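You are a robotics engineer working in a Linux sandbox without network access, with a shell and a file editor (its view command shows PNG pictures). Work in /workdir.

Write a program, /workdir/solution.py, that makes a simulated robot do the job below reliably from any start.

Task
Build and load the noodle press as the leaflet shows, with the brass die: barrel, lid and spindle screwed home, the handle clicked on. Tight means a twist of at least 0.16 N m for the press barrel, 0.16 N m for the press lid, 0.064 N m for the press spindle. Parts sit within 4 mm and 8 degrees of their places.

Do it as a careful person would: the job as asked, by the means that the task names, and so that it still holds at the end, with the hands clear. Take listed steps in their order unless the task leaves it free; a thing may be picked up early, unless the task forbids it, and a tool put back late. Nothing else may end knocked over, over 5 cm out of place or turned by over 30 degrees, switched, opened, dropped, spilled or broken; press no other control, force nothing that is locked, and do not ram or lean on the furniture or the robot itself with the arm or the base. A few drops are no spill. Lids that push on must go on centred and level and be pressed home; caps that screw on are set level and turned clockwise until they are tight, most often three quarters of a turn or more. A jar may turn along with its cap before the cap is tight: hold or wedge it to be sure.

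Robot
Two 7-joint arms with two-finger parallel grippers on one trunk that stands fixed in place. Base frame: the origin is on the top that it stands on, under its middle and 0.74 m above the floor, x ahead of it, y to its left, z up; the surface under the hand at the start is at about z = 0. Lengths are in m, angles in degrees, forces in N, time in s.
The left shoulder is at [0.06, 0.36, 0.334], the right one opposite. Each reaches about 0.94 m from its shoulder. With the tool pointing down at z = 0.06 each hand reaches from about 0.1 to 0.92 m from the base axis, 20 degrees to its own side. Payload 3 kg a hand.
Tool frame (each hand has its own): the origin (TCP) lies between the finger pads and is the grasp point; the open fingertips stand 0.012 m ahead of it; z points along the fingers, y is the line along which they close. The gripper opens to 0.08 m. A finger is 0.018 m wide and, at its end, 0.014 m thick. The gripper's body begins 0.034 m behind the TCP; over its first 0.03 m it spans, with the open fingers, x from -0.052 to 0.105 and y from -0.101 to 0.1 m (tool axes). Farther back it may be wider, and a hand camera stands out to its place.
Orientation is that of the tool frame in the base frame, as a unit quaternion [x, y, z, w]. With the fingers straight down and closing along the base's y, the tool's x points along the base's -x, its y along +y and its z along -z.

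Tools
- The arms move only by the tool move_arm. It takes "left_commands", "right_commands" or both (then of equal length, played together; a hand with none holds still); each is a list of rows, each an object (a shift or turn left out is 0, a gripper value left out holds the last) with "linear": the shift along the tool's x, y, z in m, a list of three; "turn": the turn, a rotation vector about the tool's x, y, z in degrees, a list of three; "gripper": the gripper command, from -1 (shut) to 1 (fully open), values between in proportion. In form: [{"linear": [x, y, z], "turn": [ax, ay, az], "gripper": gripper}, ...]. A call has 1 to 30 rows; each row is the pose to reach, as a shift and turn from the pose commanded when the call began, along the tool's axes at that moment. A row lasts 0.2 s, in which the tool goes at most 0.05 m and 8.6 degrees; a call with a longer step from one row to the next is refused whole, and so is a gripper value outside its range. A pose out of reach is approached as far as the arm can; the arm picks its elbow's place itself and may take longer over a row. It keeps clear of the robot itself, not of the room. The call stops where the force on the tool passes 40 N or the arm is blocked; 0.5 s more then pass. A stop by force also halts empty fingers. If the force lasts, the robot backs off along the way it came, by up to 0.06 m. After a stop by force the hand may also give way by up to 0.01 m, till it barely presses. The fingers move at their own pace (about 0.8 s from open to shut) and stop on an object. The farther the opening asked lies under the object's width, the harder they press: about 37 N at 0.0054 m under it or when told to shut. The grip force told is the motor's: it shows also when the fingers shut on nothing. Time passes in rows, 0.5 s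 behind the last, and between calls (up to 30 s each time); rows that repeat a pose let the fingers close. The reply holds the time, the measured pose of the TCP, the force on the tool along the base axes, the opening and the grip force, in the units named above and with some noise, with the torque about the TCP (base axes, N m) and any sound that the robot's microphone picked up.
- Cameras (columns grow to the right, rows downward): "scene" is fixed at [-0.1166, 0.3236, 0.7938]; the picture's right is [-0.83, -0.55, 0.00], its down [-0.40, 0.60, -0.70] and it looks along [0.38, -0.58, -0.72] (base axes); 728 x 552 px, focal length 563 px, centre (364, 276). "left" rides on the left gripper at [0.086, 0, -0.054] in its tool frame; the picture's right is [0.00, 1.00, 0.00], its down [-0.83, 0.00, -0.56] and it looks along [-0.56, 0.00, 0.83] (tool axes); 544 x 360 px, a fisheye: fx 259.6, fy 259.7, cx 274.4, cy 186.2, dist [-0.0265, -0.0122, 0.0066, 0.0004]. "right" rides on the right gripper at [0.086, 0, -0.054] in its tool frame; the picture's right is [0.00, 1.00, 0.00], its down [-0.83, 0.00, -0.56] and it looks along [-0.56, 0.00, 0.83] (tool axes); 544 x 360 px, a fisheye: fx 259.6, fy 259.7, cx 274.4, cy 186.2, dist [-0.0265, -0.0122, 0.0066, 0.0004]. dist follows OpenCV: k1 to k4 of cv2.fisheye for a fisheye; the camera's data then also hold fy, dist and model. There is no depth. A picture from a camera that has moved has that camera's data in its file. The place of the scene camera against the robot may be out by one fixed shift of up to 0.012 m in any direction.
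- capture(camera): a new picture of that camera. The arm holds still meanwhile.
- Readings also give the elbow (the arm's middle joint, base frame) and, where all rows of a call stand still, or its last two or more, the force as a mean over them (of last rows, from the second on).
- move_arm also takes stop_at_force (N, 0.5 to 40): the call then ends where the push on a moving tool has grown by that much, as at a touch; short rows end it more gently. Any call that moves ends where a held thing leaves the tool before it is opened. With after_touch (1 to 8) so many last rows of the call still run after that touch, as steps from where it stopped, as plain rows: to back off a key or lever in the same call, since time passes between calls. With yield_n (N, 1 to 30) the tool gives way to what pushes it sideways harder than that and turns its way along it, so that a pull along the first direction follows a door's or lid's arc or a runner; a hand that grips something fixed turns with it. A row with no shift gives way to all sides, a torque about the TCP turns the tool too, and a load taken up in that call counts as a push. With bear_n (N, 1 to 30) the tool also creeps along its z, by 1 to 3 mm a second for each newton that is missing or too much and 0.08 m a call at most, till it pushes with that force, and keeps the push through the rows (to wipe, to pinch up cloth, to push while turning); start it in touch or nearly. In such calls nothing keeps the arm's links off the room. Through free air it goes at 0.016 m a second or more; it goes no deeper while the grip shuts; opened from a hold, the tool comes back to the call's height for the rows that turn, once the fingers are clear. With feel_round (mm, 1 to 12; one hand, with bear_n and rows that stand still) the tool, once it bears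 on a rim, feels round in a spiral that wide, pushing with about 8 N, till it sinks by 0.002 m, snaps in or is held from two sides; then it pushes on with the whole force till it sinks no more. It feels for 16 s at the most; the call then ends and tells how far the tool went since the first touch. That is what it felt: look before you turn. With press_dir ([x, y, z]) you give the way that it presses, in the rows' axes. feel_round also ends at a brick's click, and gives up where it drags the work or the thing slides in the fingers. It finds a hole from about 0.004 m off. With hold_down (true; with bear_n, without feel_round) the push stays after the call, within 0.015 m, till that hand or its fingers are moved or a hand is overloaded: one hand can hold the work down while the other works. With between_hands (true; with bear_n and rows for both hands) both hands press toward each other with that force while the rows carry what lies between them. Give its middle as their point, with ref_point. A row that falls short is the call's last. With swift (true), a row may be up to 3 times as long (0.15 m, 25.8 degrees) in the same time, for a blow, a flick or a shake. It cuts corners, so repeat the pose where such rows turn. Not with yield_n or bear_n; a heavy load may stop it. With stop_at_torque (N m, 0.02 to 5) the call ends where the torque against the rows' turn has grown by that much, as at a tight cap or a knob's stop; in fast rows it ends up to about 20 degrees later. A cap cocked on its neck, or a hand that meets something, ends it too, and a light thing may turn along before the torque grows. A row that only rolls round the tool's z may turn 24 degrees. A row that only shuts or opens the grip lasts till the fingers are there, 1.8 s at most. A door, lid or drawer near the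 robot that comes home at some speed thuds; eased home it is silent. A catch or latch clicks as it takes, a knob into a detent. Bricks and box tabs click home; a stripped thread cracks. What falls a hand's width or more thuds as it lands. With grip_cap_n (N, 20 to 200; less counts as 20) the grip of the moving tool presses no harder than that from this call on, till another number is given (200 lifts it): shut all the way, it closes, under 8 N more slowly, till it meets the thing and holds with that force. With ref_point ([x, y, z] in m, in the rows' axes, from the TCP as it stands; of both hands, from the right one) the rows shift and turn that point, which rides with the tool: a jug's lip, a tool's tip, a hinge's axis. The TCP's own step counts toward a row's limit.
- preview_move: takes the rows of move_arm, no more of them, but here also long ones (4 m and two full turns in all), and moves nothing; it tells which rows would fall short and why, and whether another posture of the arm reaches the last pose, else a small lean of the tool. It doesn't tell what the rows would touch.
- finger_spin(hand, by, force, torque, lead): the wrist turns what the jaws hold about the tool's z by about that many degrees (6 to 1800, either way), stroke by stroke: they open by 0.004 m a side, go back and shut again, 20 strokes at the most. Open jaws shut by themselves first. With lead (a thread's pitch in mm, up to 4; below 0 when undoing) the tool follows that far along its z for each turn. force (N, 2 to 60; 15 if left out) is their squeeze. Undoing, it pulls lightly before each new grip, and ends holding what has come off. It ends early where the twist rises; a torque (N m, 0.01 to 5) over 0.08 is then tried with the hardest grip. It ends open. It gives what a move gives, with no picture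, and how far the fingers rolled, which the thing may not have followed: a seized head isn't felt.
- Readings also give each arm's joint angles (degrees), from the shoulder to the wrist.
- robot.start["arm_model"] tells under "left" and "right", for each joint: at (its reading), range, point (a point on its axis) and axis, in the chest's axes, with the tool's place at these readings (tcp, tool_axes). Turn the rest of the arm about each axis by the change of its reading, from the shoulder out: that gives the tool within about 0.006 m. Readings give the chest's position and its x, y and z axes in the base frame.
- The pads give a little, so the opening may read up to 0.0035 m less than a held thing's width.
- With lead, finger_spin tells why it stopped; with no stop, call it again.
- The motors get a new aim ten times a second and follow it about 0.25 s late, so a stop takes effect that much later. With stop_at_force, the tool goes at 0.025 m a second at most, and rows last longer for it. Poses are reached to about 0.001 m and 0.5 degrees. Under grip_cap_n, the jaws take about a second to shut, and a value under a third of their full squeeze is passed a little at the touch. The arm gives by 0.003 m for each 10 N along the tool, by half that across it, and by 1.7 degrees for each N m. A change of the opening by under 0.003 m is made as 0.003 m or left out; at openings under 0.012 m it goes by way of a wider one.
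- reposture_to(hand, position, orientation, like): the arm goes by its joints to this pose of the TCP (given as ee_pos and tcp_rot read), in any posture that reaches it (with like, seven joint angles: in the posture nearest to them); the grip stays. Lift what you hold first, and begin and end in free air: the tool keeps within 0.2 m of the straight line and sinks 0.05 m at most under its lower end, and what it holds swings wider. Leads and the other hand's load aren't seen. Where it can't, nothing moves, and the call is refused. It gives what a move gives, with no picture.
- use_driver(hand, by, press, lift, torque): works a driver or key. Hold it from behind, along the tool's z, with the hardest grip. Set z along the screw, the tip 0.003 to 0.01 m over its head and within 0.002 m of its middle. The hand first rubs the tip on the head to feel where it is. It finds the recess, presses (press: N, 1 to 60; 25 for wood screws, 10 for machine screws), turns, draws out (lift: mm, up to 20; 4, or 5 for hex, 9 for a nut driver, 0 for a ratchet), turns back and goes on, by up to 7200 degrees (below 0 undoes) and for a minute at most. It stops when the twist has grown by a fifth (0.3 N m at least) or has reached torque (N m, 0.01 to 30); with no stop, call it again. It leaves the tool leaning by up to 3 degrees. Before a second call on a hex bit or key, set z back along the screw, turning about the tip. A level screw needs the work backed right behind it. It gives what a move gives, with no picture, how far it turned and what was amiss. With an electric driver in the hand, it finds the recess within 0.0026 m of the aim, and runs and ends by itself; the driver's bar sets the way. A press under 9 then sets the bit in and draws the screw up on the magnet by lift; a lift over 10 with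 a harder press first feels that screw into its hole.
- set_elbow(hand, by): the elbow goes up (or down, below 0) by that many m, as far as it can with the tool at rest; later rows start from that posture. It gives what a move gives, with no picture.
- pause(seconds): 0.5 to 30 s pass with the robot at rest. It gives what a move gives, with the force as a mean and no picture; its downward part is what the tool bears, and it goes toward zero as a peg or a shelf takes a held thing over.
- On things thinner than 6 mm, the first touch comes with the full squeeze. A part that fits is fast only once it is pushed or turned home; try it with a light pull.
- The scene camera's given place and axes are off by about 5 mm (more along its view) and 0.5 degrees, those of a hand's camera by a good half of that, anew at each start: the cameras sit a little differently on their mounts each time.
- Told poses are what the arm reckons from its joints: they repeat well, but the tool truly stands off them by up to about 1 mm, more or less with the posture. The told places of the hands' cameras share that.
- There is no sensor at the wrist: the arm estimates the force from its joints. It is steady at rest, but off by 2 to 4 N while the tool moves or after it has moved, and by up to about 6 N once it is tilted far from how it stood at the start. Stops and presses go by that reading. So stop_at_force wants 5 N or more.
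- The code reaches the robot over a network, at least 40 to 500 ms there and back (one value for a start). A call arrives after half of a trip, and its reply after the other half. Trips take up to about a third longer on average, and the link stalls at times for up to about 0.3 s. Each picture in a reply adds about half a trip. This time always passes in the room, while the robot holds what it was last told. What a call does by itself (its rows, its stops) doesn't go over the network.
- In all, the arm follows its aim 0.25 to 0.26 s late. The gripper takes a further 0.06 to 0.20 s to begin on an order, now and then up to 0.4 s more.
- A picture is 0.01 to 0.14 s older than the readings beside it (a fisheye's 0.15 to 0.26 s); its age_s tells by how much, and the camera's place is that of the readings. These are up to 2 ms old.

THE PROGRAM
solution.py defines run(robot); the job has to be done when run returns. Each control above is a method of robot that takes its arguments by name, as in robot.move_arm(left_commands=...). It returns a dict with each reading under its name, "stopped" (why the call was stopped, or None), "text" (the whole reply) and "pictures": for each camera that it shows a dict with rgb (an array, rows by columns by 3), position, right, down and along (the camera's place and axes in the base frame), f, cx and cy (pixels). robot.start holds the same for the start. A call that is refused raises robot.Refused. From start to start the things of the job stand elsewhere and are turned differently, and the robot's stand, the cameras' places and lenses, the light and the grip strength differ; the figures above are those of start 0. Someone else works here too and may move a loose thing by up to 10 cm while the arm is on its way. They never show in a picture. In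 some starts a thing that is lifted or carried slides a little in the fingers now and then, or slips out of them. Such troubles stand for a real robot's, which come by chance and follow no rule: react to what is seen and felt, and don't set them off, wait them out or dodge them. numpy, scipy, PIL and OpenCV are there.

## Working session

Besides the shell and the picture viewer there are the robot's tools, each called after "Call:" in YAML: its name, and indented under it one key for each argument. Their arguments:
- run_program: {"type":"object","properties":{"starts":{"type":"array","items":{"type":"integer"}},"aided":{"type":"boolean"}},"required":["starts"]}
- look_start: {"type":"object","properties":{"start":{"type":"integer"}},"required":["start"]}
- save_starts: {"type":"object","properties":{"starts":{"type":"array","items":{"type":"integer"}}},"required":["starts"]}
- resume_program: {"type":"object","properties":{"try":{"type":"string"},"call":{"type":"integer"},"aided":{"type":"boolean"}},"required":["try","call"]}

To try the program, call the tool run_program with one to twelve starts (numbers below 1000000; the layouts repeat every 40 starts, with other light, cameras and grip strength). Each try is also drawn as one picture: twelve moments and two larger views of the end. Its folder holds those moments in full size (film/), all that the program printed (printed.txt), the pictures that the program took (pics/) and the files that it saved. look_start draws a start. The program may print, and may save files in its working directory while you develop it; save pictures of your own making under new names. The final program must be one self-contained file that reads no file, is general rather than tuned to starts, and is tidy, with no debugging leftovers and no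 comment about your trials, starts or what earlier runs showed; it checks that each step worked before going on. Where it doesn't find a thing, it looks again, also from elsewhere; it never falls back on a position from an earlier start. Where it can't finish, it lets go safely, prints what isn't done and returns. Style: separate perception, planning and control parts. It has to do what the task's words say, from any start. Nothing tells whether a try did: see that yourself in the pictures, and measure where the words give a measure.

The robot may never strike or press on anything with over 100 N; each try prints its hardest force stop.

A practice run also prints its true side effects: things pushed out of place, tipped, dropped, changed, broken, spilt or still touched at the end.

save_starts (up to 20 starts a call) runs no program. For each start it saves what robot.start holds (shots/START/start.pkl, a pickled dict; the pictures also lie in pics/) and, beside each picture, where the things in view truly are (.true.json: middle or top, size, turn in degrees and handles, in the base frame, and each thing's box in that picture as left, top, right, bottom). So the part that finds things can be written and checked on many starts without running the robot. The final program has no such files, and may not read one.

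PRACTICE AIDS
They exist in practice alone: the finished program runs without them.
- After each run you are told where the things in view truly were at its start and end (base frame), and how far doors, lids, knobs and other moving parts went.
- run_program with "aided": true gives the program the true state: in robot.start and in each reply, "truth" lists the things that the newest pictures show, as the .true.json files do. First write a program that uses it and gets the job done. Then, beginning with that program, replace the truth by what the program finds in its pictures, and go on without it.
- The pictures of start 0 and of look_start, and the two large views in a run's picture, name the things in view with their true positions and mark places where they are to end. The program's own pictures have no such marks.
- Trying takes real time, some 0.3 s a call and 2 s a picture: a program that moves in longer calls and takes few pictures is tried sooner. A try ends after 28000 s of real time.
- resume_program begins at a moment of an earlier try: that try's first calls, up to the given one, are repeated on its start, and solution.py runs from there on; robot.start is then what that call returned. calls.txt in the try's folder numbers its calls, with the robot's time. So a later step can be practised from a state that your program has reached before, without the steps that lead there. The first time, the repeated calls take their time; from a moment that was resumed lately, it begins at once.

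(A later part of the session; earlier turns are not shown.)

```bash
cd /workdir && sed -n 1,400p src/c_plan.py
```

```text
# =============================================================================================
# Planning
# =============================================================================================

class Kinematics:
    """One arm's forward and inverse kinematics, for stacks of poses, from the robot's model."""

    def __init__(self, start, name):
        model, chest = start["arm_model"][name], np.array(start["chest position"])
        self.side = 1 if name == "left" else -1
        self.at, self.limits = np.array(model["at"]), np.array(model["range"])
        self.points = np.array(model["point"]) + chest
        self.axes = unit(np.array(model["axis"]))
        self.tool = frame(np.array(model["tcp"]) + chest,
                          Rotation.from_matrix(np.array(model["tool_axes"]).T).as_matrix())
        self.shoulder = self.points[0]
        across = self.shoulder * (1, -1, 1)
        self.other_shoulder = Cone(tuple(across - 0.148 * Y), tuple(across + 0.148 * Y), 0.08, 0.08)

    def chain(self, joints):
        """The tool's poses, and a point on and the direction of every joint's axis."""
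        pose = np.tile(np.eye(4), (len(joints), 1, 1))
        points, axes = [], []
        for angle, point, axis in zip((joints - self.at).T, self.points, self.axes):
            points.append(pose[:, :3, :3] @ point + pose[:, :3, 3])
            axes.append(pose[:, :3, :3] @ axis)
            step = np.tile(np.eye(4), (len(joints), 1, 1))
            step[:, :3, :3] = turn(angle[:, None] * axis, 1.0)
            step[:, :3, 3] = point - step[:, :3, :3] @ point
            pose = pose @ step
        return pose @ self.tool, np.stack(points, 1), np.stack(axes, 1)

    def tools(self, joints):
        return self.chain(np.asarray(joints))[0]

    def solve(self, targets):
        """Joint angles with the elbow up, and how far (degrees) they keep from their limits.

        The margin is below zero where a target is out of reach.
        """
        bearing = heading(targets[:, :3, 3] - self.shoulder)
        yaw = heading(np.cross(targets[:, :3, 1], UP))
        joints = np.tile([0.0, 10.0, 0.0, 125.0, 0.0, 45.0, 0.0], (len(targets), 1))
        joints[:, 0] = -self.side * bearing
        middle = self.limits[6].mean()
        joints[:, 6] = middle + wrap(self.side * (yaw - bearing) - middle)
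        for _ in range(22):
            tool, points, axes = self.chain(joints)
            twist = targets[:, :3, :3] @ np.swapaxes(tool[:, :3, :3], 1, 2)
            error = np.hstack([targets[:, :3, 3] - tool[:, :3, 3],
                               0.2 * Rotation.from_matrix(twist).as_rotvec()])
            levers = np.cross(axes, tool[:, None, :3, 3] - points)
            jacobian = np.concatenate([levers, 0.2 * axes], axis=2)
            drift = np.zeros_like(joints)
            drift[:, 2] = -0.5 * np.radians(joints[:, 2])
            gram = np.swapaxes(jacobian, 1, 2) @ jacobian + 1e-5 * np.eye(6)
            wanted = error - np.einsum("nji,nj->ni", jacobian, drift)
            step = drift + (jacobian @ np.linalg.solve(gram, wanted[..., None]))[..., 0]
            joints = np.clip(joints + np.clip(np.degrees(step), -20, 20), *self.limits.T)
        margin = np.minimum(joints - self.limits[:, 0], self.limits[:, 1] - joints)
        margin[:, 3] = np.minimum(3 * margin[:, 3], joints[:, 3] - 40)
        return joints, np.where(np.linalg.norm(error, axis=1) < 1e-3, margin.min(axis=1), -1.0)

    def posture(self, target):
        return self.solve(target[None])[0][0]

    def links(self, joints):
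        """Points along the upper arm, the forearm and the wrist."""
        tool, points, _ = self.chain(joints)
        wrist = tool[:, :3, 3] - 0.207 * tool[:, :3, 2]
        shoulder, elbow, forearm_end = points[:, 0], points[:, 3], points[:, 5]
        along = [shoulder + t * (elbow - shoulder) for t in (0, 0.33, 0.67, 1)]
        along += [elbow + t * (forearm_end - elbow) for t in (0.25, 0.5, 0.75, 1)]
        return np.stack(along + [wrist], 1)

    def forearm(self, joints, sags):
        """Points along the forearm and in the bulge at the left of its end, with the elbow let down
        to either side by these angles."""
        tool, points, axes = self.chain(joints)
        shoulder, elbow, wrist, along = points[:, 0], points[:, 3], points[:, 5], tool[:, :3, 2]
        found = []
        for sag in sags:
            span, axis = (np.einsum("nij,nj->ni", turn(unit(wrist - shoulder), sag), each)
                          for each in (elbow - wrist, self.side * axes[:, 4]))
            aside = unit(np.cross(along, axis))
            end = tool[:, :3, 3] - 0.207 * along + 0.088 * np.cross(aside, along)
            found += [end + t * span for t in np.linspace(0, 1, 6)]
            found += [end + t * span + 0.06 * aside for t in (0, 0.2)]
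        return np.stack(found, 1)

    def passing_room(self, joints):
        """How wide of the other shoulder the wrist passes on its way up from these postures."""
        wrist = self.links(joints)[:, -2:]
        wrist[..., 2] = self.shoulder[2]
        return self.other_shoulder.clearance(wrist).min(axis=1)


HAND_BODY = np.vstack([
    box_points((-0.018, 0.018), np.linspace(-0.1, 0.1, 15), (-0.034,)),
    box_points((-0.009, 0, 0.009), (-0.014, 0, 0.014), (-0.034,)),
    box_points((-0.023, 0.023), np.linspace(-0.102, 0.102, 9), (-0.06, -0.11)),
    box_points((0.0,), (-0.102, 0.102), (-0.034, -0.06, -0.085, -0.14)),
    box_points((-0.053, -0.035), (-0.018, 0, 0.018), (-0.043, -0.063, -0.083)),
    box_points((0.075,), (-0.017, 0, 0.017), (-0.058, -0.08)),
    box_points((0.094,), (-0.017, 0, 0.017), (-0.047, -0.083)),
    box_points((0.109,), (-0.017, 0, 0.017), (-0.068,)),
    box_points((0.04, 0.058), (-0.008, 0.008), (-0.075,)),
    drum(0.046, -0.19, -0.11).surface(rings=3, around=10),
])
PALM = (((0, 0, -0.047), (0.018, 0.1, 0.013)),   # its two boxes, by their middles and half sizes
        ((0, 0, -0.085), (0.023, 0.102, 0.025)))
LINK_RADIUS = 0.065
CAMERA_PLACE, CAMERA_SIGHT = np.array([0.086, 0, -0.054]), np.array([-0.56, 0, 0.83])


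def finger_points(opening):
    """Points on the outside of both fingers, in the tool's frame."""
    finger = np.vstack([box_points((-0.009, 0, 0.009), (0.0, 0.014), (FINGERTIP, 0.0)),
                        box_points((-0.011, 0.011), (0.021, 0.027), (-0.014, -0.024))])
    finger[:, 1] += opening / 2
    return np.vstack([finger, finger * (1, -1, 1)])


def hand_points(opening):
    return np.vstack([HAND_BODY, finger_points(opening)])


class Scene:
    """What is known of the table: the robot's own feet, the things of the job, and clutter."""

    WALL = 0.775   # how far ahead the table ends

    def __init__(self, shoulders):
        self.fixed = [drum(0.052, 0, 0.045), Cone((0.012, 0, 0.04), (-0.15, 0, 0.9), 0.036, 0.036),
                      Cone((-0.1, 0, 0.095), (0.072, 0, 0.095), 0.034, 0.034)]
        for x, y, _ in shoulders:
            self.fixed += [drum(0.092, 0, 0.16, at=(x, y)), drum(0.08, 0.16, 0.42, at=(x, y))]
        self.guards = [drum(0.107, 0.05, 0.16, at=(x, y)) for x, y, _ in shoulders]
        self.things = {}
        self.press = ["stand"]
        self.clutter = None

    def without(self, name):
        scene = copy(self)
        scene.things = {other: pose for other, pose in self.things.items() if other != name}
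        return scene

    def on_axis(self, height, yaw=0.0):
        """An upright pose on the press's axis."""
        return frame((*self.things["stand"][:2, 3], height), turn(UP, yaw))

    def over_press(self, pose, within=0.02):
        return distance(pose, self.on_axis(pose[2, 3])) < within

    def mount(self, name, pose):
        """Note that a part now sits on the press, as high and turned as in `pose`."""
        height = PARTS[name].home if name == "dough" else pose[2, 3]
        self.things[name] = self.on_axis(height, heading(pose[:3, 0]))
        self.press.append(name)

    def cones(self, names):
        return [cone for name in names if name in self.things
                for cone in cones_of(name, self.things[name])]

    def clearance(self, points, without=(), guarded=True):
        """For each group of points, the room to the nearest obstacle other than the table.  The
        guards are the berth that the robot gives its own feet."""
        cones = self.fixed + self.guards * guarded
        cones += self.cones(name for name in self.things if name not in without)
        if self.clutter is None:
            unknown = points[..., 2] - Clutter.TALLEST
        else:
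            unknown = self.clutter.clearance(points)
        unknown = np.minimum(unknown, self.WALL - points[..., 0])
        return np.minimum(clearance_from(cones, points), unknown.min(axis=-1))

    def palm_room(self, tools, without=()):
        """At each pose, the room between the hand's broad faces and the things, whose tips and
        rims could slip between any points that stand for the hand."""
        low, high = bounds(tools[:, :3, 3])
        points = np.vstack([apply(pose, surface_of(name)[::2]) for name, pose in self.things.items()
                            if name not in without] or [np.zeros((0, 3))])
        points = points[np.all((points > low - 0.18) & (points < high + 0.18), axis=1)]
        local = apply(np.linalg.inv(tools), points)
        return np.min([np.linalg.norm(np.maximum(np.abs(local - middle) - half, 0), axis=-1)
                       for middle, half in PALM], axis=(0, 2), initial=0.2)


@dataclass(frozen=True)
class Part:
    """How a part is held and where it goes.  The last heights are those of its underside."""
    width: float        # between the fingers
    bare: float         # the length of its lower end that the fingers leave free
    middles: tuple      # where along its axis it may be taken when it lies on its side
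    wobble: float       # the tilt from which it still settles upright on the table
    rim: float          # where it would catch on the rim of what takes it
    seat: float         # where the hand lets go of it
    home: float         # where it ends
    push: float         # the force with which it is set in
    pitch: float = 0.0  # of its thread, in millimetres
    torque: float = 0.0

    @property
    def thread(self):
        """The turn that takes it from its seat home."""
        return 360 * 1000 * (self.seat - self.home) / self.pitch


PARTS = {
    "die": Part(0.044, 0.006, (0.007,), 35, 0.072, 0.067, 0.067, 10),
    "barrel": Part(0.051, 0.063, (0.074, 0.058, 0.042), 8, 0.081, 0.068, 0.062, 7, 3, 0.4),
    "dough": Part(0.040, 0.046, (0.042, 0.030), 4, 0.154, 0.110, 0.081, 6),
    "piston": Part(0.044, 0.011, (0.013,), 25, 0.154, 0.144, 0.141, 10),
    "lid": Part(0.058, 0.008, (0.015,), 25, 0.154, 0.149, 0.143, 7, 3, 0.4),
    "spindle": Part(0.020, 0.068, (0.079,), 0, 0.180, 0.179, 0.167, 6, 4, 0.2),
    "handle": Part(0.026, 0.004, (), 42, 0.267, 0.254, 0.253, 14),
}
HANDLE_YAW = 90.0
GRIP_WIDTH = 0.02    # of the handle's grips, by which it is taken where its hub can't be
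STARTING_TURN = 150
STUB_SLIDE = 0.027   # how much lower the spindle hangs by its stub than by its hexagon


@dataclass
class Grasp:
    arm: object
    name: str
    tool: np.ndarray
    in_hand: np.ndarray
    width: float
    opening: float
    cost: float
    view: View = None   # of the part in the fingers, before it was lifted
    dangles: bool = False   # whether the spindle has slid down until the fingers caught its stub

    @property
    def steady(self):
        """Whether the part can be pushed into its place without swivelling between the pads."""
        offset = abs(self.in_hand[:3, 3] @ self.in_hand[:3, 0])
        return self.name != "handle" or offset < (0.04 if abs(self.in_hand[1, 2]) > 0.9 else 0.015)

    @property
    def style(self):
        """What all grasps share that hold a part in the same way but for a turn about its axis."""
        axis, place = self.in_hand[:3, 2], self.in_hand[:3, 3]
        return (self.arm.name, self.name, *np.rint(20 * axis), *np.rint(500 * place))


@dataclass
class Transfer:
    """One grasp and where it takes the part: onto the press, or to another pose on the table."""
    grasp: Grasp
    goal: np.ndarray
    rest: np.ndarray = None   # how it then comes to lie, if on the table


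@dataclass
class Shove:
    """A shift of a part along the table, with the fingertips behind it or on its top."""
    arm: object
    tool: np.ndarray
    shift: np.ndarray
    on_top: bool


class Planner:
    """Chooses arms, grasps, viewpoints and routes that keep clear of everything in the scene."""

    LEAST_ROOM = 0.003
    LEAST_MARGIN = 4.0
    HOVER = 0.06
    SHOVE_OPENING = 0.018
    SHOVE_LEANS = (0, 20, -20, 35, -35, 46, -50, 55, -59, -68)
    HEIGHTS = np.arange(0.03, 0.43, 0.01)
    OPEN = np.array([0.42, 0.2])   # a place where the left arm has room all round

    def __init__(self, scene, arms):
        self.scene, self.arms = scene, arms
        self.failures = []   # poses at which taking or shoving a part has not worked
        self.barred = {arm: [] for arm in arms}   # tool poses that an arm has found no way to

    def doubt(self, pose):
        """The cost of trying a pose again; what has failed twice is not tried any more."""
        count = sum(alike(pose, failure, 0.012, 20) for failure in self.failures)
        return 2 * count if count < 2 else np.inf

    @staticmethod
    def burden(arm):
        """The points of the hand and of what it holds, and the name of that."""
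        points, grasp = hand_points(arm.gap), arm.grasp
        if grasp is None:
            return points, ()
        return np.vstack([points, apply(grasp.in_hand, surface_of(grasp.name))]), (grasp.name,)

    def hand_room(self, tools, points, without):
        return np.minimum(self.scene.clearance(apply(tools, points), without),
                          self.scene.palm_room(tools, without))

    def room(self, arm, tools, joints, points, without=()):
        """At each pose: the room around these points of the hand and around the arm, and the
        height of the lowest of them."""
        placed, links = apply(tools, points), arm.kinematics.links(joints)[:, 5:]
        shoulder = [arm.kinematics.other_shoulder]
        rest = np.minimum(self.scene.clearance(links, without), clearance_from(shoulder, links))
        rooms = [self.hand_room(tools, points, without), clearance_from(shoulder, placed),
                 rest - LINK_RADIUS + 0.02, self.elbow_room(arm, joints, (0,))]
        return (np.min(rooms, axis=0),
                np.minimum(placed[..., 2].min(axis=1), links[..., 2].min(axis=1) - LINK_RADIUS))

    def elbow_room(self, arm, joints, sags=(-55, -30, 0, 30, 55)):
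        """The room between the forearm and the press, wherever the arm may put its elbow."""
        forearm = arm.kinematics.forearm(joints, sags)
        return clearance_from(self.scene.cones(self.scene.press), forearm) - LINK_RADIUS - 0.01

    def rate(self, arm, tools, points, without=(), hover=HOVER, lengthwise=False):
        """The cost of working at each pose and of coming to it, from above or along the fingers;
        infinite where unfit."""
        costs = np.full(len(tools), np.inf)
        backs = hover * np.where(lengthwise, -tools[:, :3, 2], UP)
        fit = np.flatnonzero(apply(tools, points)[..., 2].min(axis=1) > 0.0015)
        for share in (0, 0.25, 0.5, 0.75):
            passed = shifted(tools[fit], share * backs[fit])
            fit = fit[self.hand_room(passed, points, without) > self.LEAST_ROOM]
        if len(fit):
            stages = np.concatenate([tools[fit], shifted(tools[fit], backs[fit])])
            joints, margin = arm.kinematics.solve(stages)
            room, lowest = self.room(arm, stages, joints, points, without)
            margin, room, lowest = (values.reshape(2, -1).min(axis=0)
                                    for values in (margin, room, lowest))
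            lean = np.arccos(np.clip(-tools[fit, 2, 2], -1, 1))
            elbow, wrist = joints[:len(fit), [3, 6]].T
            cost = (0.012 / np.clip(room, 1e-4, 0.03) + 12 / np.clip(margin, 0.01, 30)
                    + np.abs(wrist + 45) / 500 + np.maximum(elbow - 145, 0) / 50)
            cost += lean * (1 + lean)
            cost += np.clip(3 - arm.kinematics.passing_room(joints[:len(fit)]) / 0.03, 0, 1.5)
            cost += np.clip(1 - self.elbow_room(arm, joints[:len(fit)]) / 0.03, 0, 1.5)
            good = (room > self.LEAST_ROOM) & (margin > self.LEAST_MARGIN) & (lowest > 0.0015)
            costs[fit[good]] = cost[good]
        for pose in self.barred[arm]:
            costs += 3 * ((np.linalg.norm(tools[:, :3, 3] - pose[:3, 3], axis=1) < 0.08)
                          & (np.sum(tools[:, :3, :3] * pose[:3, :3], axis=(1, 2)) > 2.8))
        return costs

    def viewpoint(self, arm, target, reach, yaw, lean=0.0, spread=180):
        """The fit pose nearest to this yaw and lean whose camera has `target` `reach` ahead."""
        choices = np.array([(swing, tip) for swing in range(-spread, spread + 1, 15)
                            for tip in (0, -15, 15, -30, 30)])
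        tools = np.array([frame(target, hand_axes(yaw + swing, lean + tip))
                          @ frame(-CAMERA_PLACE - reach * CAMERA_SIGHT) for swing, tip in choices])
        costs = self.rate(arm, tools, hand_points(arm.gap), hover=0.01)
        costs += np.abs(choices) @ (1 / 60, 1 / 12)
        return tools[np.argmin(costs)] if np.isfinite(costs.min()) else None

    def grip_poses(self, pose, step):
        """Tool poses that take the handle by one of its grips."""
        bar, rolls, leans = pose[:3, 0], (0, 10, -10), range(-40, 41, step + 5)
        if pose[2, 2] < -0.7:
            rolls, leans = (0,), (30, -30, 42, -42)
        return [frame(apply(pose, (along, 0, 0.0125)),
                      turn(bar, roll) @ hand_axes(heading(way * bar), lean))
                for along in (0.03, -0.03, 0.06, -0.06) for way in (1, -1)
                for roll in rolls for lean in leans]

    def grasp_poses(self, name, pose, step):
        """Tool poses that take a part, at every `step` degrees of the hand's yaw and lean."""
        part, axis = PARTS[name], pose[:3, 2]
        leans = np.arange(-60, 61, step)
        if abs(axis[2]) < 0.7:
            return [frame(apply(pose, along * UP) + lift * UP,
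                          hand_axes(heading(axis) + flip, lean))
                    for along in part.middles for flip in (0, 180) for lean in leans
                    for lift in {0, 0.008 * propped(name, pose)}]
        yaws = {"handle": (0, 180), "spindle": range(0, 360, 60)}.get(name, np.arange(0, 360, step))
        poses = []
        for lean in leans[np.abs(leans) <= 45]:
            dip = apply(frame(axes=hand_axes(0, lean)), finger_points(0))[:, 2].min()
            along = part.bare - dip if axis[2] > 0 else min(0.014, KINDS[name].height / 2)
            poses += [frame(apply(pose, along * UP), hand_axes(heading(pose[:3, 0]) + yaw, lean))
                      for yaw in yaws]
        return poses

    def blind(self, name, tools):
        """At which of these poses something would hide a part in the fingers from the camera."""
        others = self.scene.cones(other for other in self.scene.things if other != name)
        return clearance_from(others, apply(tools, np.linspace(CAMERA_PLACE, (0, 0, 0), 8))) < 0

    def grasps(self, name, pose, step=15, spares=(0.018, 0.010), by_grip=False):
        """The fit grasps on a part at `pose`: the best of each style, the best first."""
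        by_grip = name == "handle" and (by_grip or pose[2, 2] < 0.7)
        found, width = [], GRIP_WIDTH if by_grip else PARTS[name].width
        for spare in spares:
            opening = min(width + spare, 0.08)
            tools = np.array(self.grip_poses(pose, step) if by_grip
                             else self.grasp_poses(name, pose, step))
            lowest = apply(tools, finger_points(opening))[..., 2].min(axis=1)
            tools[:, 2, 3] += np.maximum(0.0025 - lowest, 0)
            tools = tools[clearance_from(cones_of(name, pose), apply(tools, HAND_BODY)) > 0.001]
            tools = tools[~self.blind(name, tools)]
            doubts = [self.doubt(tool) + 50 * by_grip * distance(tool, pose) for tool in tools]
```

```bash
cd /workdir && sed -n 400,660p src/c_plan.py
```

```text
            doubts = [self.doubt(tool) + 50 * by_grip * distance(tool, pose) for tool in tools]
            for arm in self.arms:
                costs = self.rate(arm, tools, hand_points(opening), (name,))
                costs = costs + 0.012 / spare + doubts
                found += [Grasp(arm, name, tool, np.linalg.inv(tool) @ pose, width, opening, cost)
                          for tool, cost in zip(tools, costs) if np.isfinite(cost)]
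        styles = {}
        for grasp in sorted(found, key=lambda grasp: grasp.cost):
            styles.setdefault(grasp.style, grasp)
        return list(styles.values())

    def allows(self, grasp, planned):
        """Whether a grasp is still fit now that it has been corrected from its planned pose."""
        if not alike(grasp.tool, planned, 0.015, 12):
            return False
        cost = self.rate(grasp.arm, grasp.tool[None], hand_points(grasp.opening), (grasp.name,))[0]
        return np.isfinite(cost) or alike(grasp.tool, planned, 0.005, 6)

    def seat(self, grasp):
        """The best pose on the press for a part that is held this way, and its cost."""
        name, part, yaws = grasp.name, PARTS[grasp.name], np.arange(0, 360, 15)
        poses = np.array([self.scene.on_axis(part.seat, yaw) for yaw in yaws])
        tools = poses @ np.linalg.inv(grasp.in_hand)
        costs = self.rate(grasp.arm, tools, hand_points(grasp.width + 0.012),
                          [*self.scene.press, name], hover=part.rim - part.seat + 0.03)
        press = self.scene.cones(self.scene.press)
        costs[clearance_from(press, apply(tools, finger_points(grasp.width))) < 0.0002] = np.inf
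        costs[clearance_from(press, apply(tools, HAND_BODY)) < 0.005] = np.inf
        if name == "spindle":
            costs = np.max([np.roll(costs, ahead) for ahead in range(STARTING_TURN // 15 + 2)], 0)
        if name == "handle":
            costs += np.abs(wrap(yaws - HANDLE_YAW, 180)) / 30
        return poses[np.argmin(costs)], costs.min()

    def from_above(self, name, arms):
        """An arm and an upright tool pose for it that takes a part where it sits on the press."""
        pose = self.scene.things[name]
        height = max(pose[2, 3], PARTS[name].rim - 0.04) + PARTS[name].bare + FINGERTIP
        yaws = heading(pose[:3, 0]) + np.arange(0, 360, 180 if name == "handle" else 15)
        place = self.scene.on_axis(height)[:3, 3]
        tools, choices = np.array([frame(place, hand_axes(yaw)) for yaw in yaws]), []
        for rank, arm in enumerate(arms):
            costs = self.rate(arm, tools, hand_points(0.08), self.scene.press, hover=0.05)
            costs += 0.5 * rank + np.array([angle_between(tool, arm.aim) for tool in tools]) / 1000
            choices.append((costs.min(), rank, arm, tools[np.argmin(costs)]))
        cost, _, arm, tool = min(choices)
        if not np.isfinite(cost):
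            raise Trouble(f"neither hand gets at the {name} on the press")
        return arm, tool

    def straight_to_press(self, grasps):
        """The best transfer with one of these grasps that ends on the press, or None."""
        best, least = None, np.inf
        for grasp in grasps:
            if grasp.steady and grasp.cost + 0.8 < least:
                goal, cost = self.seat(grasp)
                if grasp.cost + cost < least:
                    best, least = Transfer(grasp, goal), grasp.cost + cost
        return best

    def spots(self, name, near, count=8):
        """Places on the bare table with much room around them, the best first."""
        places = box_points(np.arange(0.16, 0.56, 0.02), np.arange(-0.5, 0.51, 0.02), (0.008,))
        places = places[self.scene.clutter.bare(places)]
        room = self.scene.clearance(places[:, None], (name,))
        merit = np.where(room > 0.045, np.minimum(room, 0.13), -np.inf)
        merit -= 0.04 * np.linalg.norm(places - near, axis=1)
        chosen = []
        while len(chosen) < count and np.isfinite(merit.max()):
            chosen.append(places[np.argmax(merit)])
            merit[np.linalg.norm(places - chosen[-1], axis=1) < 0.09] = -np.inf
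        return chosen

    def attitudes(self, grasp):
        """Ways to tip the held part and let go, each as: how many quarter turns from upright it
        then rests, its axes when let go, its axes at rest, and a cost."""
        name, pose = grasp.name, grasp.tool @ grasp.in_hand
        if name == "handle" and pose[2, 2] < -0.7:   # it goes end over end, and topples at the last
            for swing in (105, -105, 115, -115, 125, -125):
                held, settled = (turn(pose[:3, 1], angle) @ pose[:3, :3] for angle in (swing, 180))
                yield 0, held, settled, (180 - abs(swing)) / 15
            return
        pivot = pose[:3, 0] if name == "handle" else grasp.tool[:3, 1]
        now = np.degrees(np.arctan2(np.cross(UP, pose[:3, 2]) @ pivot, pose[2, 2]))
        for rest in KINDS[name].rests:
            wobble = PARTS[name].wobble if rest == 0 or name == "handle" else 6
            for angle in {wrap(rest), wrap(-rest)}:
                swing = wrap(angle - now)
                if abs(swing) < 100 and rest < abs(now) + 20:
                    for short in np.unique(np.linspace(0, wobble * (abs(swing) > 45), 4)):
                        yield (round(rest / 90), turn(pivot, swing - np.sign(swing) * short)
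                               @ pose[:3, :3], turn(pivot, swing) @ pose[:3, :3], short / 15)

    def lay_downs(self, grasp, spots):
        """Fit ways to set the held part on these spots, each as: its quarter turns from upright,
        a cost, its pose when let go, and its pose at rest."""
        name, yaws, ways = grasp.name, range(0, 360, 30), []
        points = np.vstack([hand_points(grasp.opening), apply(grasp.in_hand, surface_of(name))])
        for quarters, held, settled, penalty in self.attitudes(grasp):
            poses = np.array([on_table(name, turn(UP, yaw) @ held, spot)
                              for spot in spots for yaw in yaws])
            tools = poses @ np.linalg.inv(grasp.in_hand)
            drop = max(0.003 - apply(tools[0], hand_points(grasp.opening))[:, 2].min(), 0)
            if drop > 0.0006 * PARTS[name].wobble:
                continue
            costs = self.rate(grasp.arm, shifted(tools, (drop + 0.002) * UP), points, (name,))
            for index, row in enumerate(costs.reshape(len(spots), -1)):
                pose = shifted(poses[index * len(yaws) + np.argmin(row)], drop * UP)
                rest = on_table(name, pose[:3, :3] @ held.T @ settled, spots[index])
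                ways.append((quarters, row.min() + penalty + 100 * drop + 0.1 * index, pose, rest))
        return sorted((way for way in ways if np.isfinite(way[1])), key=lambda way: way[:2])

    def way_down(self, grasp):
        """Where to lay a long part that can't be stood up again, foot first, to take it anew."""
        name, arm = grasp.name, grasp.arm
        slanted = [hand_axes(yaw, lean) @ grasp.in_hand[:3, :3]
                   for yaw in range(0, 360, 30) for lean in range(-60, 61, 15)]
        poses = np.array([on_table(name, axes, spot) for spot in self.spots(name, arm.aim[:3, 3])
                          for axes in slanted if 0 < axes[2, 2] < 0.6]).reshape(-1, 4, 4)
        tools = shifted(poses @ np.linalg.inv(grasp.in_hand), 0.002 * UP)
        costs = self.rate(arm, tools, *self.burden(arm)) if len(tools) else []
        ways = [Transfer(grasp, poses[index], resting(
                    name, KINDS[name].rests[0], heading(poses[index, :3, 2]) + 90,
                    middle_of(name, poses[index])))
                for index in np.argsort(costs)[:16] if np.isfinite(costs[index])]
        if not ways:
            raise Trouble(f"there is no place to lay the {name} down")
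        return next((way for way in ways if self.straight_to_press(
            self.grasps(name, way.rest, spares=(0.018,)))), ways[0])

    def sweeps(self, name, shifts, without=()):
        """Which of these shifts a part can make from where it is without running into anything."""
        skin = apply(self.scene.things[name], surface_of(name))
        stages = np.linspace(0 * shifts, shifts, 9)[:, :, None]
        room = self.scene.clearance(skin + stages, (name, *without), guarded=False)
        return np.all(room > np.minimum(room[0] - 0.003, 0.002), axis=0)

    def transfer(self, name):
        """The next move that brings a part on toward the press, or None if it can't be taken."""
        pose = self.scene.things[name]
        if pose[2, 3] < 0.05 and not self.sweeps(name, 0.1 * UP[None], ("block", "saucer"))[0]:
            return None
        spots = self.spots(name, pose[:3, 3])
        passes = [{}, {"step": 5, "spares": (0.007,)}]
        if name == "handle":
            passes.append({"step": 5, "spares": (0.01,), "by_grip": True})
        for options in passes:
            grasps = self.grasps(name, pose, **options)
            direct = self.straight_to_press(grasps)
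            if direct:
                return direct
            ways = [(quarters, grasp.cost + cost, Transfer(grasp, goal, rest))
                    for grasp in grasps[:16]
                    for quarters, cost, goal, rest in self.lay_downs(grasp, spots)[:6]]
            for quarters, _, transfer in sorted(ways, key=lambda way: way[:2])[:12]:
                if 0 < quarters < round(tilt_of(pose) / 90) or self.straight_to_press(
                        self.grasps(name, transfer.rest, spares=(0.018,))):
                    return transfer
        return None

    def shoves(self, name, shift):
        """Yields each arm's best way to give a part this shift, with its cost."""
        pose, way = self.scene.things[name], unit(shift)
        skin, points = apply(pose, surface_of(name)), hand_points(self.SHOVE_OPENING)
        top = np.append(middle_of(name, pose)[:2], skin[:, 2].max())
        swings, leans, _ = box_points(range(0, 360, 30), self.SHOVE_LEANS, (0,)).T
        shorts = FINGERTIP + 0.015 * (leans < -55)   # reaching in flat, only to its near side
        above = np.array([frame(top, hand_axes(heading(way) + swing, lean)) @ frame(-short * UP)
                          for swing, lean, short in zip(swings, leans, shorts)])
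        fingers = apply(above, finger_points(self.SHOVE_OPENING))
        above[:, 2, 3] += top[2] - fingers[..., 2].min(axis=1)
        backward = (skin @ way).min() - (fingers @ way).max(axis=1) - 0.006
        behind = shifted(above, np.outer(backward, way) - 0.6 * top[2] * UP)
        askew = 0.7 * (swings % 180 > 0) + 0.8 * (swings % 90 > 0)
        in_the_way = clearance_from(cones_of(name, pose), apply(behind, points)) < 0.003
        rolls = 45 < tilt_of(pose) < 135 and abs(way @ pose[:3, 2]) < 0.95
        tools = np.concatenate([behind, above])
        doubts = np.concatenate([np.where(in_the_way, np.inf, askew), askew + (9 if rolls else 2)])
        for arm in self.arms:
            costs = doubts + sum(self.rate(arm, shifted(tools, share * shift), points, (name,),
                                           lengthwise=True) for share in (0, 0.5, 1)) / 1.5
            best = np.argmin(costs)
            yield costs[best], Shove(arm, tools[best], shift, best >= len(behind))

    def shove(self, name):
        """How to get a hemmed-in part into the open, in a way that has not been tried here."""
        pose = self.scene.things[name]
        lengthwise = heading(pose[:3, 2 if tilt_of(pose) > 45 else 0])
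        shifts = np.array([reach * level(lengthwise + swing)
                           for swing in range(0, 360, 30) for reach in (0.035, 0.065, 0.1)])
        shifts = shifts[self.sweeps(name, shifts)]
        attempts = [frame(pose[:3, 3], turn(UP, heading(shift))) for shift in shifts]
        outlooks = []
        for shift, attempt in zip(shifts, attempts):
            after = shifted(pose, shift)
            room = self.scene.clearance(apply(after, surface_of(name)), (name,))
            grasps = self.grasps(name, after, spares=(0.018,))
            outlooks.append((grasps[0].cost if grasps else 10) - 30 * min(room, 0.05)
                            + 2 * self.doubt(attempt))
        best, least = None, np.inf
        for index in np.argsort(outlooks):
            if outlooks[index] + 2 < least:
                for cost, shove in self.shoves(name, shifts[index]):
                    if outlooks[index] + cost < least:
                        best, least = (shove, attempts[index]), outlooks[index] + cost
        if best is None:
            raise Trouble(f"the {name} can't be taken where it lies")
        self.failures.append(best[1])
        return best[0]

    def ascent(self, arm, pose, slants):
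        """The postures on a straight way up from a pose, at each of HEIGHTS or as high as the arm
        gets.  The way slants out toward the open, by the first of `slants` that gets it up."""
        rises = np.maximum(self.HEIGHTS - pose[2, 3], 0)[:, None]
        outward = unit(np.append(self.OPEN * (1, arm.side) - pose[:2, 3], 0))
        best, highest = None, -np.inf
        for slant in slants:
            tools = shifted(np.tile(pose, (len(rises), 1, 1)), rises * (UP + slant * outward))
            joints, margin = arm.kinematics.solve(tools)
            room, _ = self.room(arm, tools, joints, *self.burden(arm))
            free = np.cumprod((margin > 1) & (room > min(room[0] - 0.001, self.LEAST_ROOM))).sum()
            if free and tools[free - 1, 2, 3] > highest + 0.03:
                best = joints[np.minimum(np.arange(len(joints)), free - 1)]
                highest = tools[free - 1, 2, 3]
            if highest > 0.24:
                break
        return best

    def route(self, arm, goal, slants):
        """Up, across and down to `goal`, as low as is safe: the postures that begin and end the
        way across, or None if there is no free way."""
        firsts, lasts = self.ascent(arm, arm.aim, slants), self.ascent(arm, goal, slants)
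        if lasts is None:
            return None
        if firsts is None or np.abs(firsts[0] - arm.joints)[[4, 6]].max() > 150:
            firsts = [arm.joints] * len(lasts)
        best, most = None, -np.inf
        for first, last in zip(firsts[::3], lasts[::3]):
            joints = np.linspace(first, last, 24)
            room = np.min([*self.room(arm, arm.kinematics.tools(joints), joints, *self.burden(arm)),
                           self.elbow_room(arm, joints)], axis=0)
            wanted = min(0.03, room[0] - 0.002, room[-1] - 0.002)
            score = min(room.min() - wanted, 0) + min(room.min() - 0.02, 0)
            if score > most + 1e-4 and room.min() > min(room[0] - 0.001, self.LEAST_ROOM):
                best, most = (first, last), score
            if score == 0:
                break
        return best

    def staging(self, arm, pose):
        """A pose high up in the open, if possible near this one and turned like it."""
        places = np.linspace((*pose[:2, 3], 0.4), (*self.OPEN * (1, arm.side), 0.4), 5)
        tools = np.array([frame(place, axes)
                          for axes in (pose[:3, :3], hand_axes(0)) for place in places])
        costs = self.rate(arm, tools, *self.burden(arm), hover=0.0)
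        return tools[np.argmin(costs + np.arange(len(tools)) / 5)]
```

```bash
cd /workdir && cat src/d_control.py
```

```text
# =============================================================================================
# Control
# =============================================================================================

class Link:
    """The robot, with its latest readings."""

    def __init__(self, robot):
        self.robot = robot
        self.readings = dict(robot.start)

    def call(self, tool, **arguments):
        try:
            reply = getattr(self.robot, tool)(**arguments)
        except self.robot.Refused as refusal:
            raise Trouble(f"{tool} was refused: {refusal}") from None
        if "left_ee_pos" in reply:
            self.readings = reply
        return reply


def eased(steps):
    """Fractions of a way that takes `steps` full steps, with shorter ones at both ends."""
    count = int(np.ceil(steps)) + 2
    speeds = np.minimum(1.0, (np.minimum(np.arange(count), np.arange(count)[::-1]) + 1) / 3)
    return np.cumsum(speeds) / speeds.sum()


def straight_path(start, goal, step=0.04, turn_step=7.5):
    swing = Rotation.from_matrix(start[:3, :3].T @ goal[:3, :3]).as_rotvec(degrees=True)
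    steps = max(distance(start, goal) / step, np.linalg.norm(swing) / turn_step)
    return [frame((1 - t) * start[:3, 3] + t * goal[:3, 3], start[:3, :3] @ turn(swing, t))
            for t in eased(steps)]


class Arm:
    """One arm with its hand and camera.  Keeps track of the pose that it was last told to hold."""

    ROWS_PER_CALL = 30
    PARKED = np.array([0.0, -30.0, -90.0, 110.0, -30.0, 70.0, -45.0])

    def __init__(self, link, name):
        self.link, self.name = link, name
        self.kinematics = Kinematics(link.robot.start, name)
        self.side = self.kinematics.side
        self.eye = Eye()
        self.grasp = None
        self.aim = self.pose
        self.parked = False

    def reading(self, key):
        return self.link.readings[f"{self.name}_{key}"]

    @property
    def pose(self):
        axes = Rotation.from_quat(self.reading("tcp_rot")).as_matrix()
        return frame(self.reading("ee_pos"), axes)

    @property
    def joints(self):
        return np.array(self.reading("joint angles"))

    @property
    def gap(self):
        return self.reading("finger_gap")

    def holds(self):
        """Whether the fingers press on something; a light squeeze may not show in every reading."""
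        for _ in range(3):
            if self.gap > 0.008 and self.reading("finger_force") > 0.5:
                return True
            self.link.call("pause", seconds=0.5)
        return False

    def check_hold(self):
        grasp = self.grasp
        if grasp and not self.holds():
            raise Trouble(f"the {grasp.name} slipped out of the fingers")
        if grasp and grasp.name == "spindle" and self.gap < 0.015 and not grasp.dangles:
            grasp.dangles, grasp.in_hand = True, grasp.in_hand @ frame(-STUB_SLIDE * UP)
            raise Trouble("the spindle has slid down between the fingers")

    def rows(self, poses):
        steps = np.linalg.inv(self.aim) @ np.asarray(poses)
        turns = Rotation.from_matrix(steps[:, :3, :3]).as_rotvec(degrees=True)
        for before, rotation in zip(turns, turns[1:]):
            if np.linalg.norm(rotation - before) > 180:   # carry on past half a turn
                rotation -= 360 * unit(rotation)
        return [{"linear": step[:3, 3].tolist(), "turn": rotation.tolist()}
                for step, rotation in zip(steps, turns)]

    def send(self, rows, **options):
        return self.link.call("move_arm", **{f"{self.name}_commands": rows}, **options)

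    def reaches(self, poses):
        """Whether the robot itself expects to get along these poses."""
        picks = np.unique(np.linspace(0, len(poses) - 1, self.ROWS_PER_CALL).round().astype(int))
        rows = self.rows(np.asarray(poses)[picks])
        return "fall short" not in self.link.call(
            "preview_move", **{f"{self.name}_commands": rows})["text"]

    def follow(self, poses, **options):
        """Go along the poses, one a row.  Returns why the arm stopped early, or None."""
        while len(poses):
            batch, poses = poses[:self.ROWS_PER_CALL], poses[self.ROWS_PER_CALL:]
            reply = self.send(self.rows(batch), **options)
            stopped, self.aim = reply["stopped"], np.array(batch[-1])
            if "out of reach" in reply["text"] and not alike(self.aim, self.pose, 0.003, 2):
                stopped = stopped or "the arm fell short"
            if stopped:
                self.aim = self.pose
            self.check_hold()
            if stopped and "left the tool" in stopped:
                nearest = np.argmin([distance(pose, self.aim) + angle_between(pose, self.aim) / 200
                                     for pose in batch])
                poses = [*batch[nearest:], *poses]
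            elif stopped:
                return stopped
        return None

    def glide(self, poses):
        """Go along the poses through free air, and come to rest."""
        stopped = self.follow([*poses, *poses[-1:]])
        if stopped:
            raise Trouble(f"the {self.name} arm did not get through: {stopped}")

    def move(self, goal, step=0.04):
        self.glide(straight_path(self.aim, goal, step))

    def move_exactly(self, goal):
        for _ in range(3):
            self.move(goal, 0.02)
            if alike(goal, self.pose, 0.0007, 0.7):
                return
            self.aim = self.pose

    def rise(self, height):
        self.move(shifted(self.aim, height * UP), 0.02)

    def back_off(self, height):
        """Rise by up to this height.  Returns whether the arm got there."""
        return not self.follow(straight_path(self.aim, shifted(self.aim, height * UP), 0.02))

    def feel(self, height, force, step=0.001):
        """Go up or down to this height, unless the force grows first.  Returns whether it did."""
        start, way = self.aim, height - self.aim[2, 3]
        shares = np.linspace(0, 1, int(abs(way) / step) + 2)[1:]
        stopped = self.follow([shifted(start, share * way * UP) for share in (*shares, 1)],
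                              stop_at_force=force)
        if stopped and "row's line" in stopped:
            self.aim = shifted(start, (self.pose[2, 3] - start[2, 3]) * UP)
        return bool(stopped)

    def tug(self):
        """Whether what the fingers hold stays where it is under a light pull."""
        start, height = self.aim, self.pose[2, 3]
        fast = self.feel(start[2, 3] + 0.006, 7) or self.pose[2, 3] < height + 0.002
        self.move(start)
        return fast

    def ease(self, goal):
        """Go slowly to a pose, unless something firm stops it.  Returns whether it got there."""
        return not self.follow(straight_path(self.aim, goal, 0.005), stop_at_force=12)

    def descend(self, goal):
        """Come straight down to a pose from just above, with the fingers open."""
        self.move_exactly(shifted(goal, 0.045 * UP))
        if self.feel(goal[2, 3], 12, step=0.005):
            raise Trouble(f"the {self.name} hand met something on its way down")
        self.move_exactly(goal)

    def reposture(self, joints):
        goal = self.kinematics.tools([joints])[0]
        self.link.call("reposture_to", hand=self.name, position=goal[:3, 3].tolist(),
                       orientation=Rotation.from_matrix(goal[:3, :3]).as_quat().tolist(),
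                       like=joints.tolist())
        self.aim = self.pose
        self.check_hold()

    def raise_elbow(self):
        self.link.call("set_elbow", hand=self.name, by=0.2)
        self.aim = self.pose

    def swing(self, first, last):
        """The tool's poses as the arm swings from one posture to another, gently at both ends."""
        tools = self.kinematics.tools(np.linspace(first, last, 12))
        steps = 11 * max(max(distance(a, b) / 0.045, angle_between(a, b) / 7.5)
                         for a, b in zip(tools, tools[1:]))
        return self.kinematics.tools(first + np.append(0, eased(steps))[:, None] * (last - first))

    def open_to(self, opening):
        self.grasp = None
        self.send([{"gripper": float(np.clip(opening / 0.04 - 1, -1, 1))}])

    def release(self, opening, height):
        """Open and rise; if one finger is under the part, draw back from it first."""
        self.open_to(opening)
        if abs(self.aim[2, 1]) > 0.1:
            self.move(self.aim @ frame(-0.03 * UP), 0.01)
        self.rise(height)

    def grip(self, width):
        self.open_to(0.0)
        return self.holds() and abs(self.gap - width) < 0.0045

    def grip_softly(self, width, squeeze):
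        """Take hold of something that dents, asking for no more than this squeeze.

        Jaws that touch a thing close a little farther than asked, which is hold enough.  So they
        are asked for ever so slightly less each time, until that happens.
        """
        for opening in np.arange(width - 0.001, width - squeeze, -0.00025):
            self.open_to(width + 0.006)
            self.open_to(opening)
            if 0.0007 < opening - self.gap < 0.0028 and self.gap < width - 0.002:
                self.open_to(self.gap)
                if self.holds():
                    return True
        self.open_to(width + 0.006)
        return False

    def orbit(self, point, degrees, force):
        """Turn clockwise about the vertical through a point, pushing down all the while."""
        down = -self.aim[2, :3]
        rows = [{"turn": (angle * down).tolist()} for angle in np.linspace(0, degrees, 30)[1:]]
        self.send(rows, ref_point=apply(np.linalg.inv(self.aim), point).tolist(),
                  bear_n=force, press_dir=down.tolist())
        self.aim = self.pose
        self.check_hold()

    def feel_round(self, force):
        """Push down, and feel round in a spiral for the place where the tool sinks."""
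        self.send([{}], bear_n=force, feel_round=4, press_dir=(-self.aim[2, :3]).tolist())
        self.aim = self.pose
        self.check_hold()

    def wipe(self, shift, force):
        """Shift the tool sideways, pushing down all the while."""
        rows = self.rows([shifted(self.aim, share * shift) for share in eased(20)])
        self.send(rows, bear_n=force, press_dir=(-self.aim[2, :3]).tolist())
        self.aim = self.pose

    def spin(self, degrees, pitch, torque):
        """Screw what is between the fingers, and raise the elbow, which sags with every stroke.
        Returns whether it went tight."""
        self.grasp = None
        reply = self.link.call("finger_spin", hand=self.name, by=round(degrees), force=20,
                               lead=pitch, torque=torque)
        self.raise_elbow()
        return "torque asked for" in (reply["stopped"] or "")

    def view(self):
        picture = self.link.call("capture", camera=self.name)["pictures"][self.name]
        return View(picture, self.eye, self.pose, self.gap)


class Mover:
    """Takes one hand at a time along planned routes, with the other arm folded out of the way."""

    SAFE_HEIGHT = 0.34
    SLANTS = (0.0, 0.6, 1.5)

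    def __init__(self, planner, arms):
        self.planner, self.arms = planner, arms

    @property
    def ready_first(self):
        """The arms, the one that is already out first."""
        return sorted(self.arms, key=lambda arm: arm.parked)

    @staticmethod
    def home(arm):
        return frame((0.42, 0.44 * arm.side, 0.36), hand_axes(0))

    def travel(self, arm, goal):
        for other in self.arms:
            if other is not arm:
                self.park(other)
        if arm.parked:
            arm.reposture(arm.kinematics.posture(self.home(arm)))
            arm.parked = False
        self.drive(arm, goal)

    def drive(self, arm, goal):
        """Go to a pose; where there is no direct way, by a change of posture high in the open."""
        if self.cross(arm, goal):
            return
        if not self.cross(arm, self.planner.staging(arm, arm.aim)):
            self.climb(arm)
        arm.reposture(arm.kinematics.posture(self.planner.staging(arm, goal)))
        if not self.cross(arm, goal):
            self.planner.barred[arm].append(goal)
            raise Trouble(f"there is no free way for the {arm.name} arm")

    def ways(self, arm, goal):
        """Yields free ways to a pose, the most direct first, each in two legs: across, and down."""
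        if alike(arm.aim, goal, 0.015, 10):
            yield [], straight_path(arm.aim, goal)
        for first in range(len(self.SLANTS)):
            postures = self.planner.route(arm, goal, self.SLANTS[first:])
            if postures is not None:
                swing = arm.swing(*postures)
                across = [*straight_path(arm.aim, swing[0]), *swing[1:]]
                yield across, straight_path(swing[-1], goal)

    def cross(self, arm, goal):
        """Go to a pose by a free way that the arm can follow.  Returns whether there is one."""
        for across, down in self.ways(arm, goal):
            if arm.reaches(across + down):
                if self.planner.elbow_room(arm, arm.kinematics.posture(goal)[None]) < 0.04:
                    arm.glide(across)
                    arm.raise_elbow()
                    arm.glide(down)
                else:
                    arm.glide(across + down)
                return True
        return False

    def climb(self, arm):
        """Feel a way up from a tight spot: straight, along the fingers, or slanting toward home."""
        for way in [UP, UP, -arm.aim[:3, 2], unit((self.home(arm) - arm.aim)[:3, 3])] * 2:
            if arm.aim[2, 3] < self.SAFE_HEIGHT:
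                arm.follow(straight_path(arm.aim, shifted(arm.aim, 0.1 * way), 0.02),
                           stop_at_force=15)
        if arm.aim[2, 3] < self.SAFE_HEIGHT - 0.1:
            raise Trouble(f"the {arm.name} arm does not get clear")

    def park(self, arm):
        if not arm.parked:
            self.drive(arm, self.home(arm))
            arm.reposture(arm.PARKED)
            arm.parked = True
```

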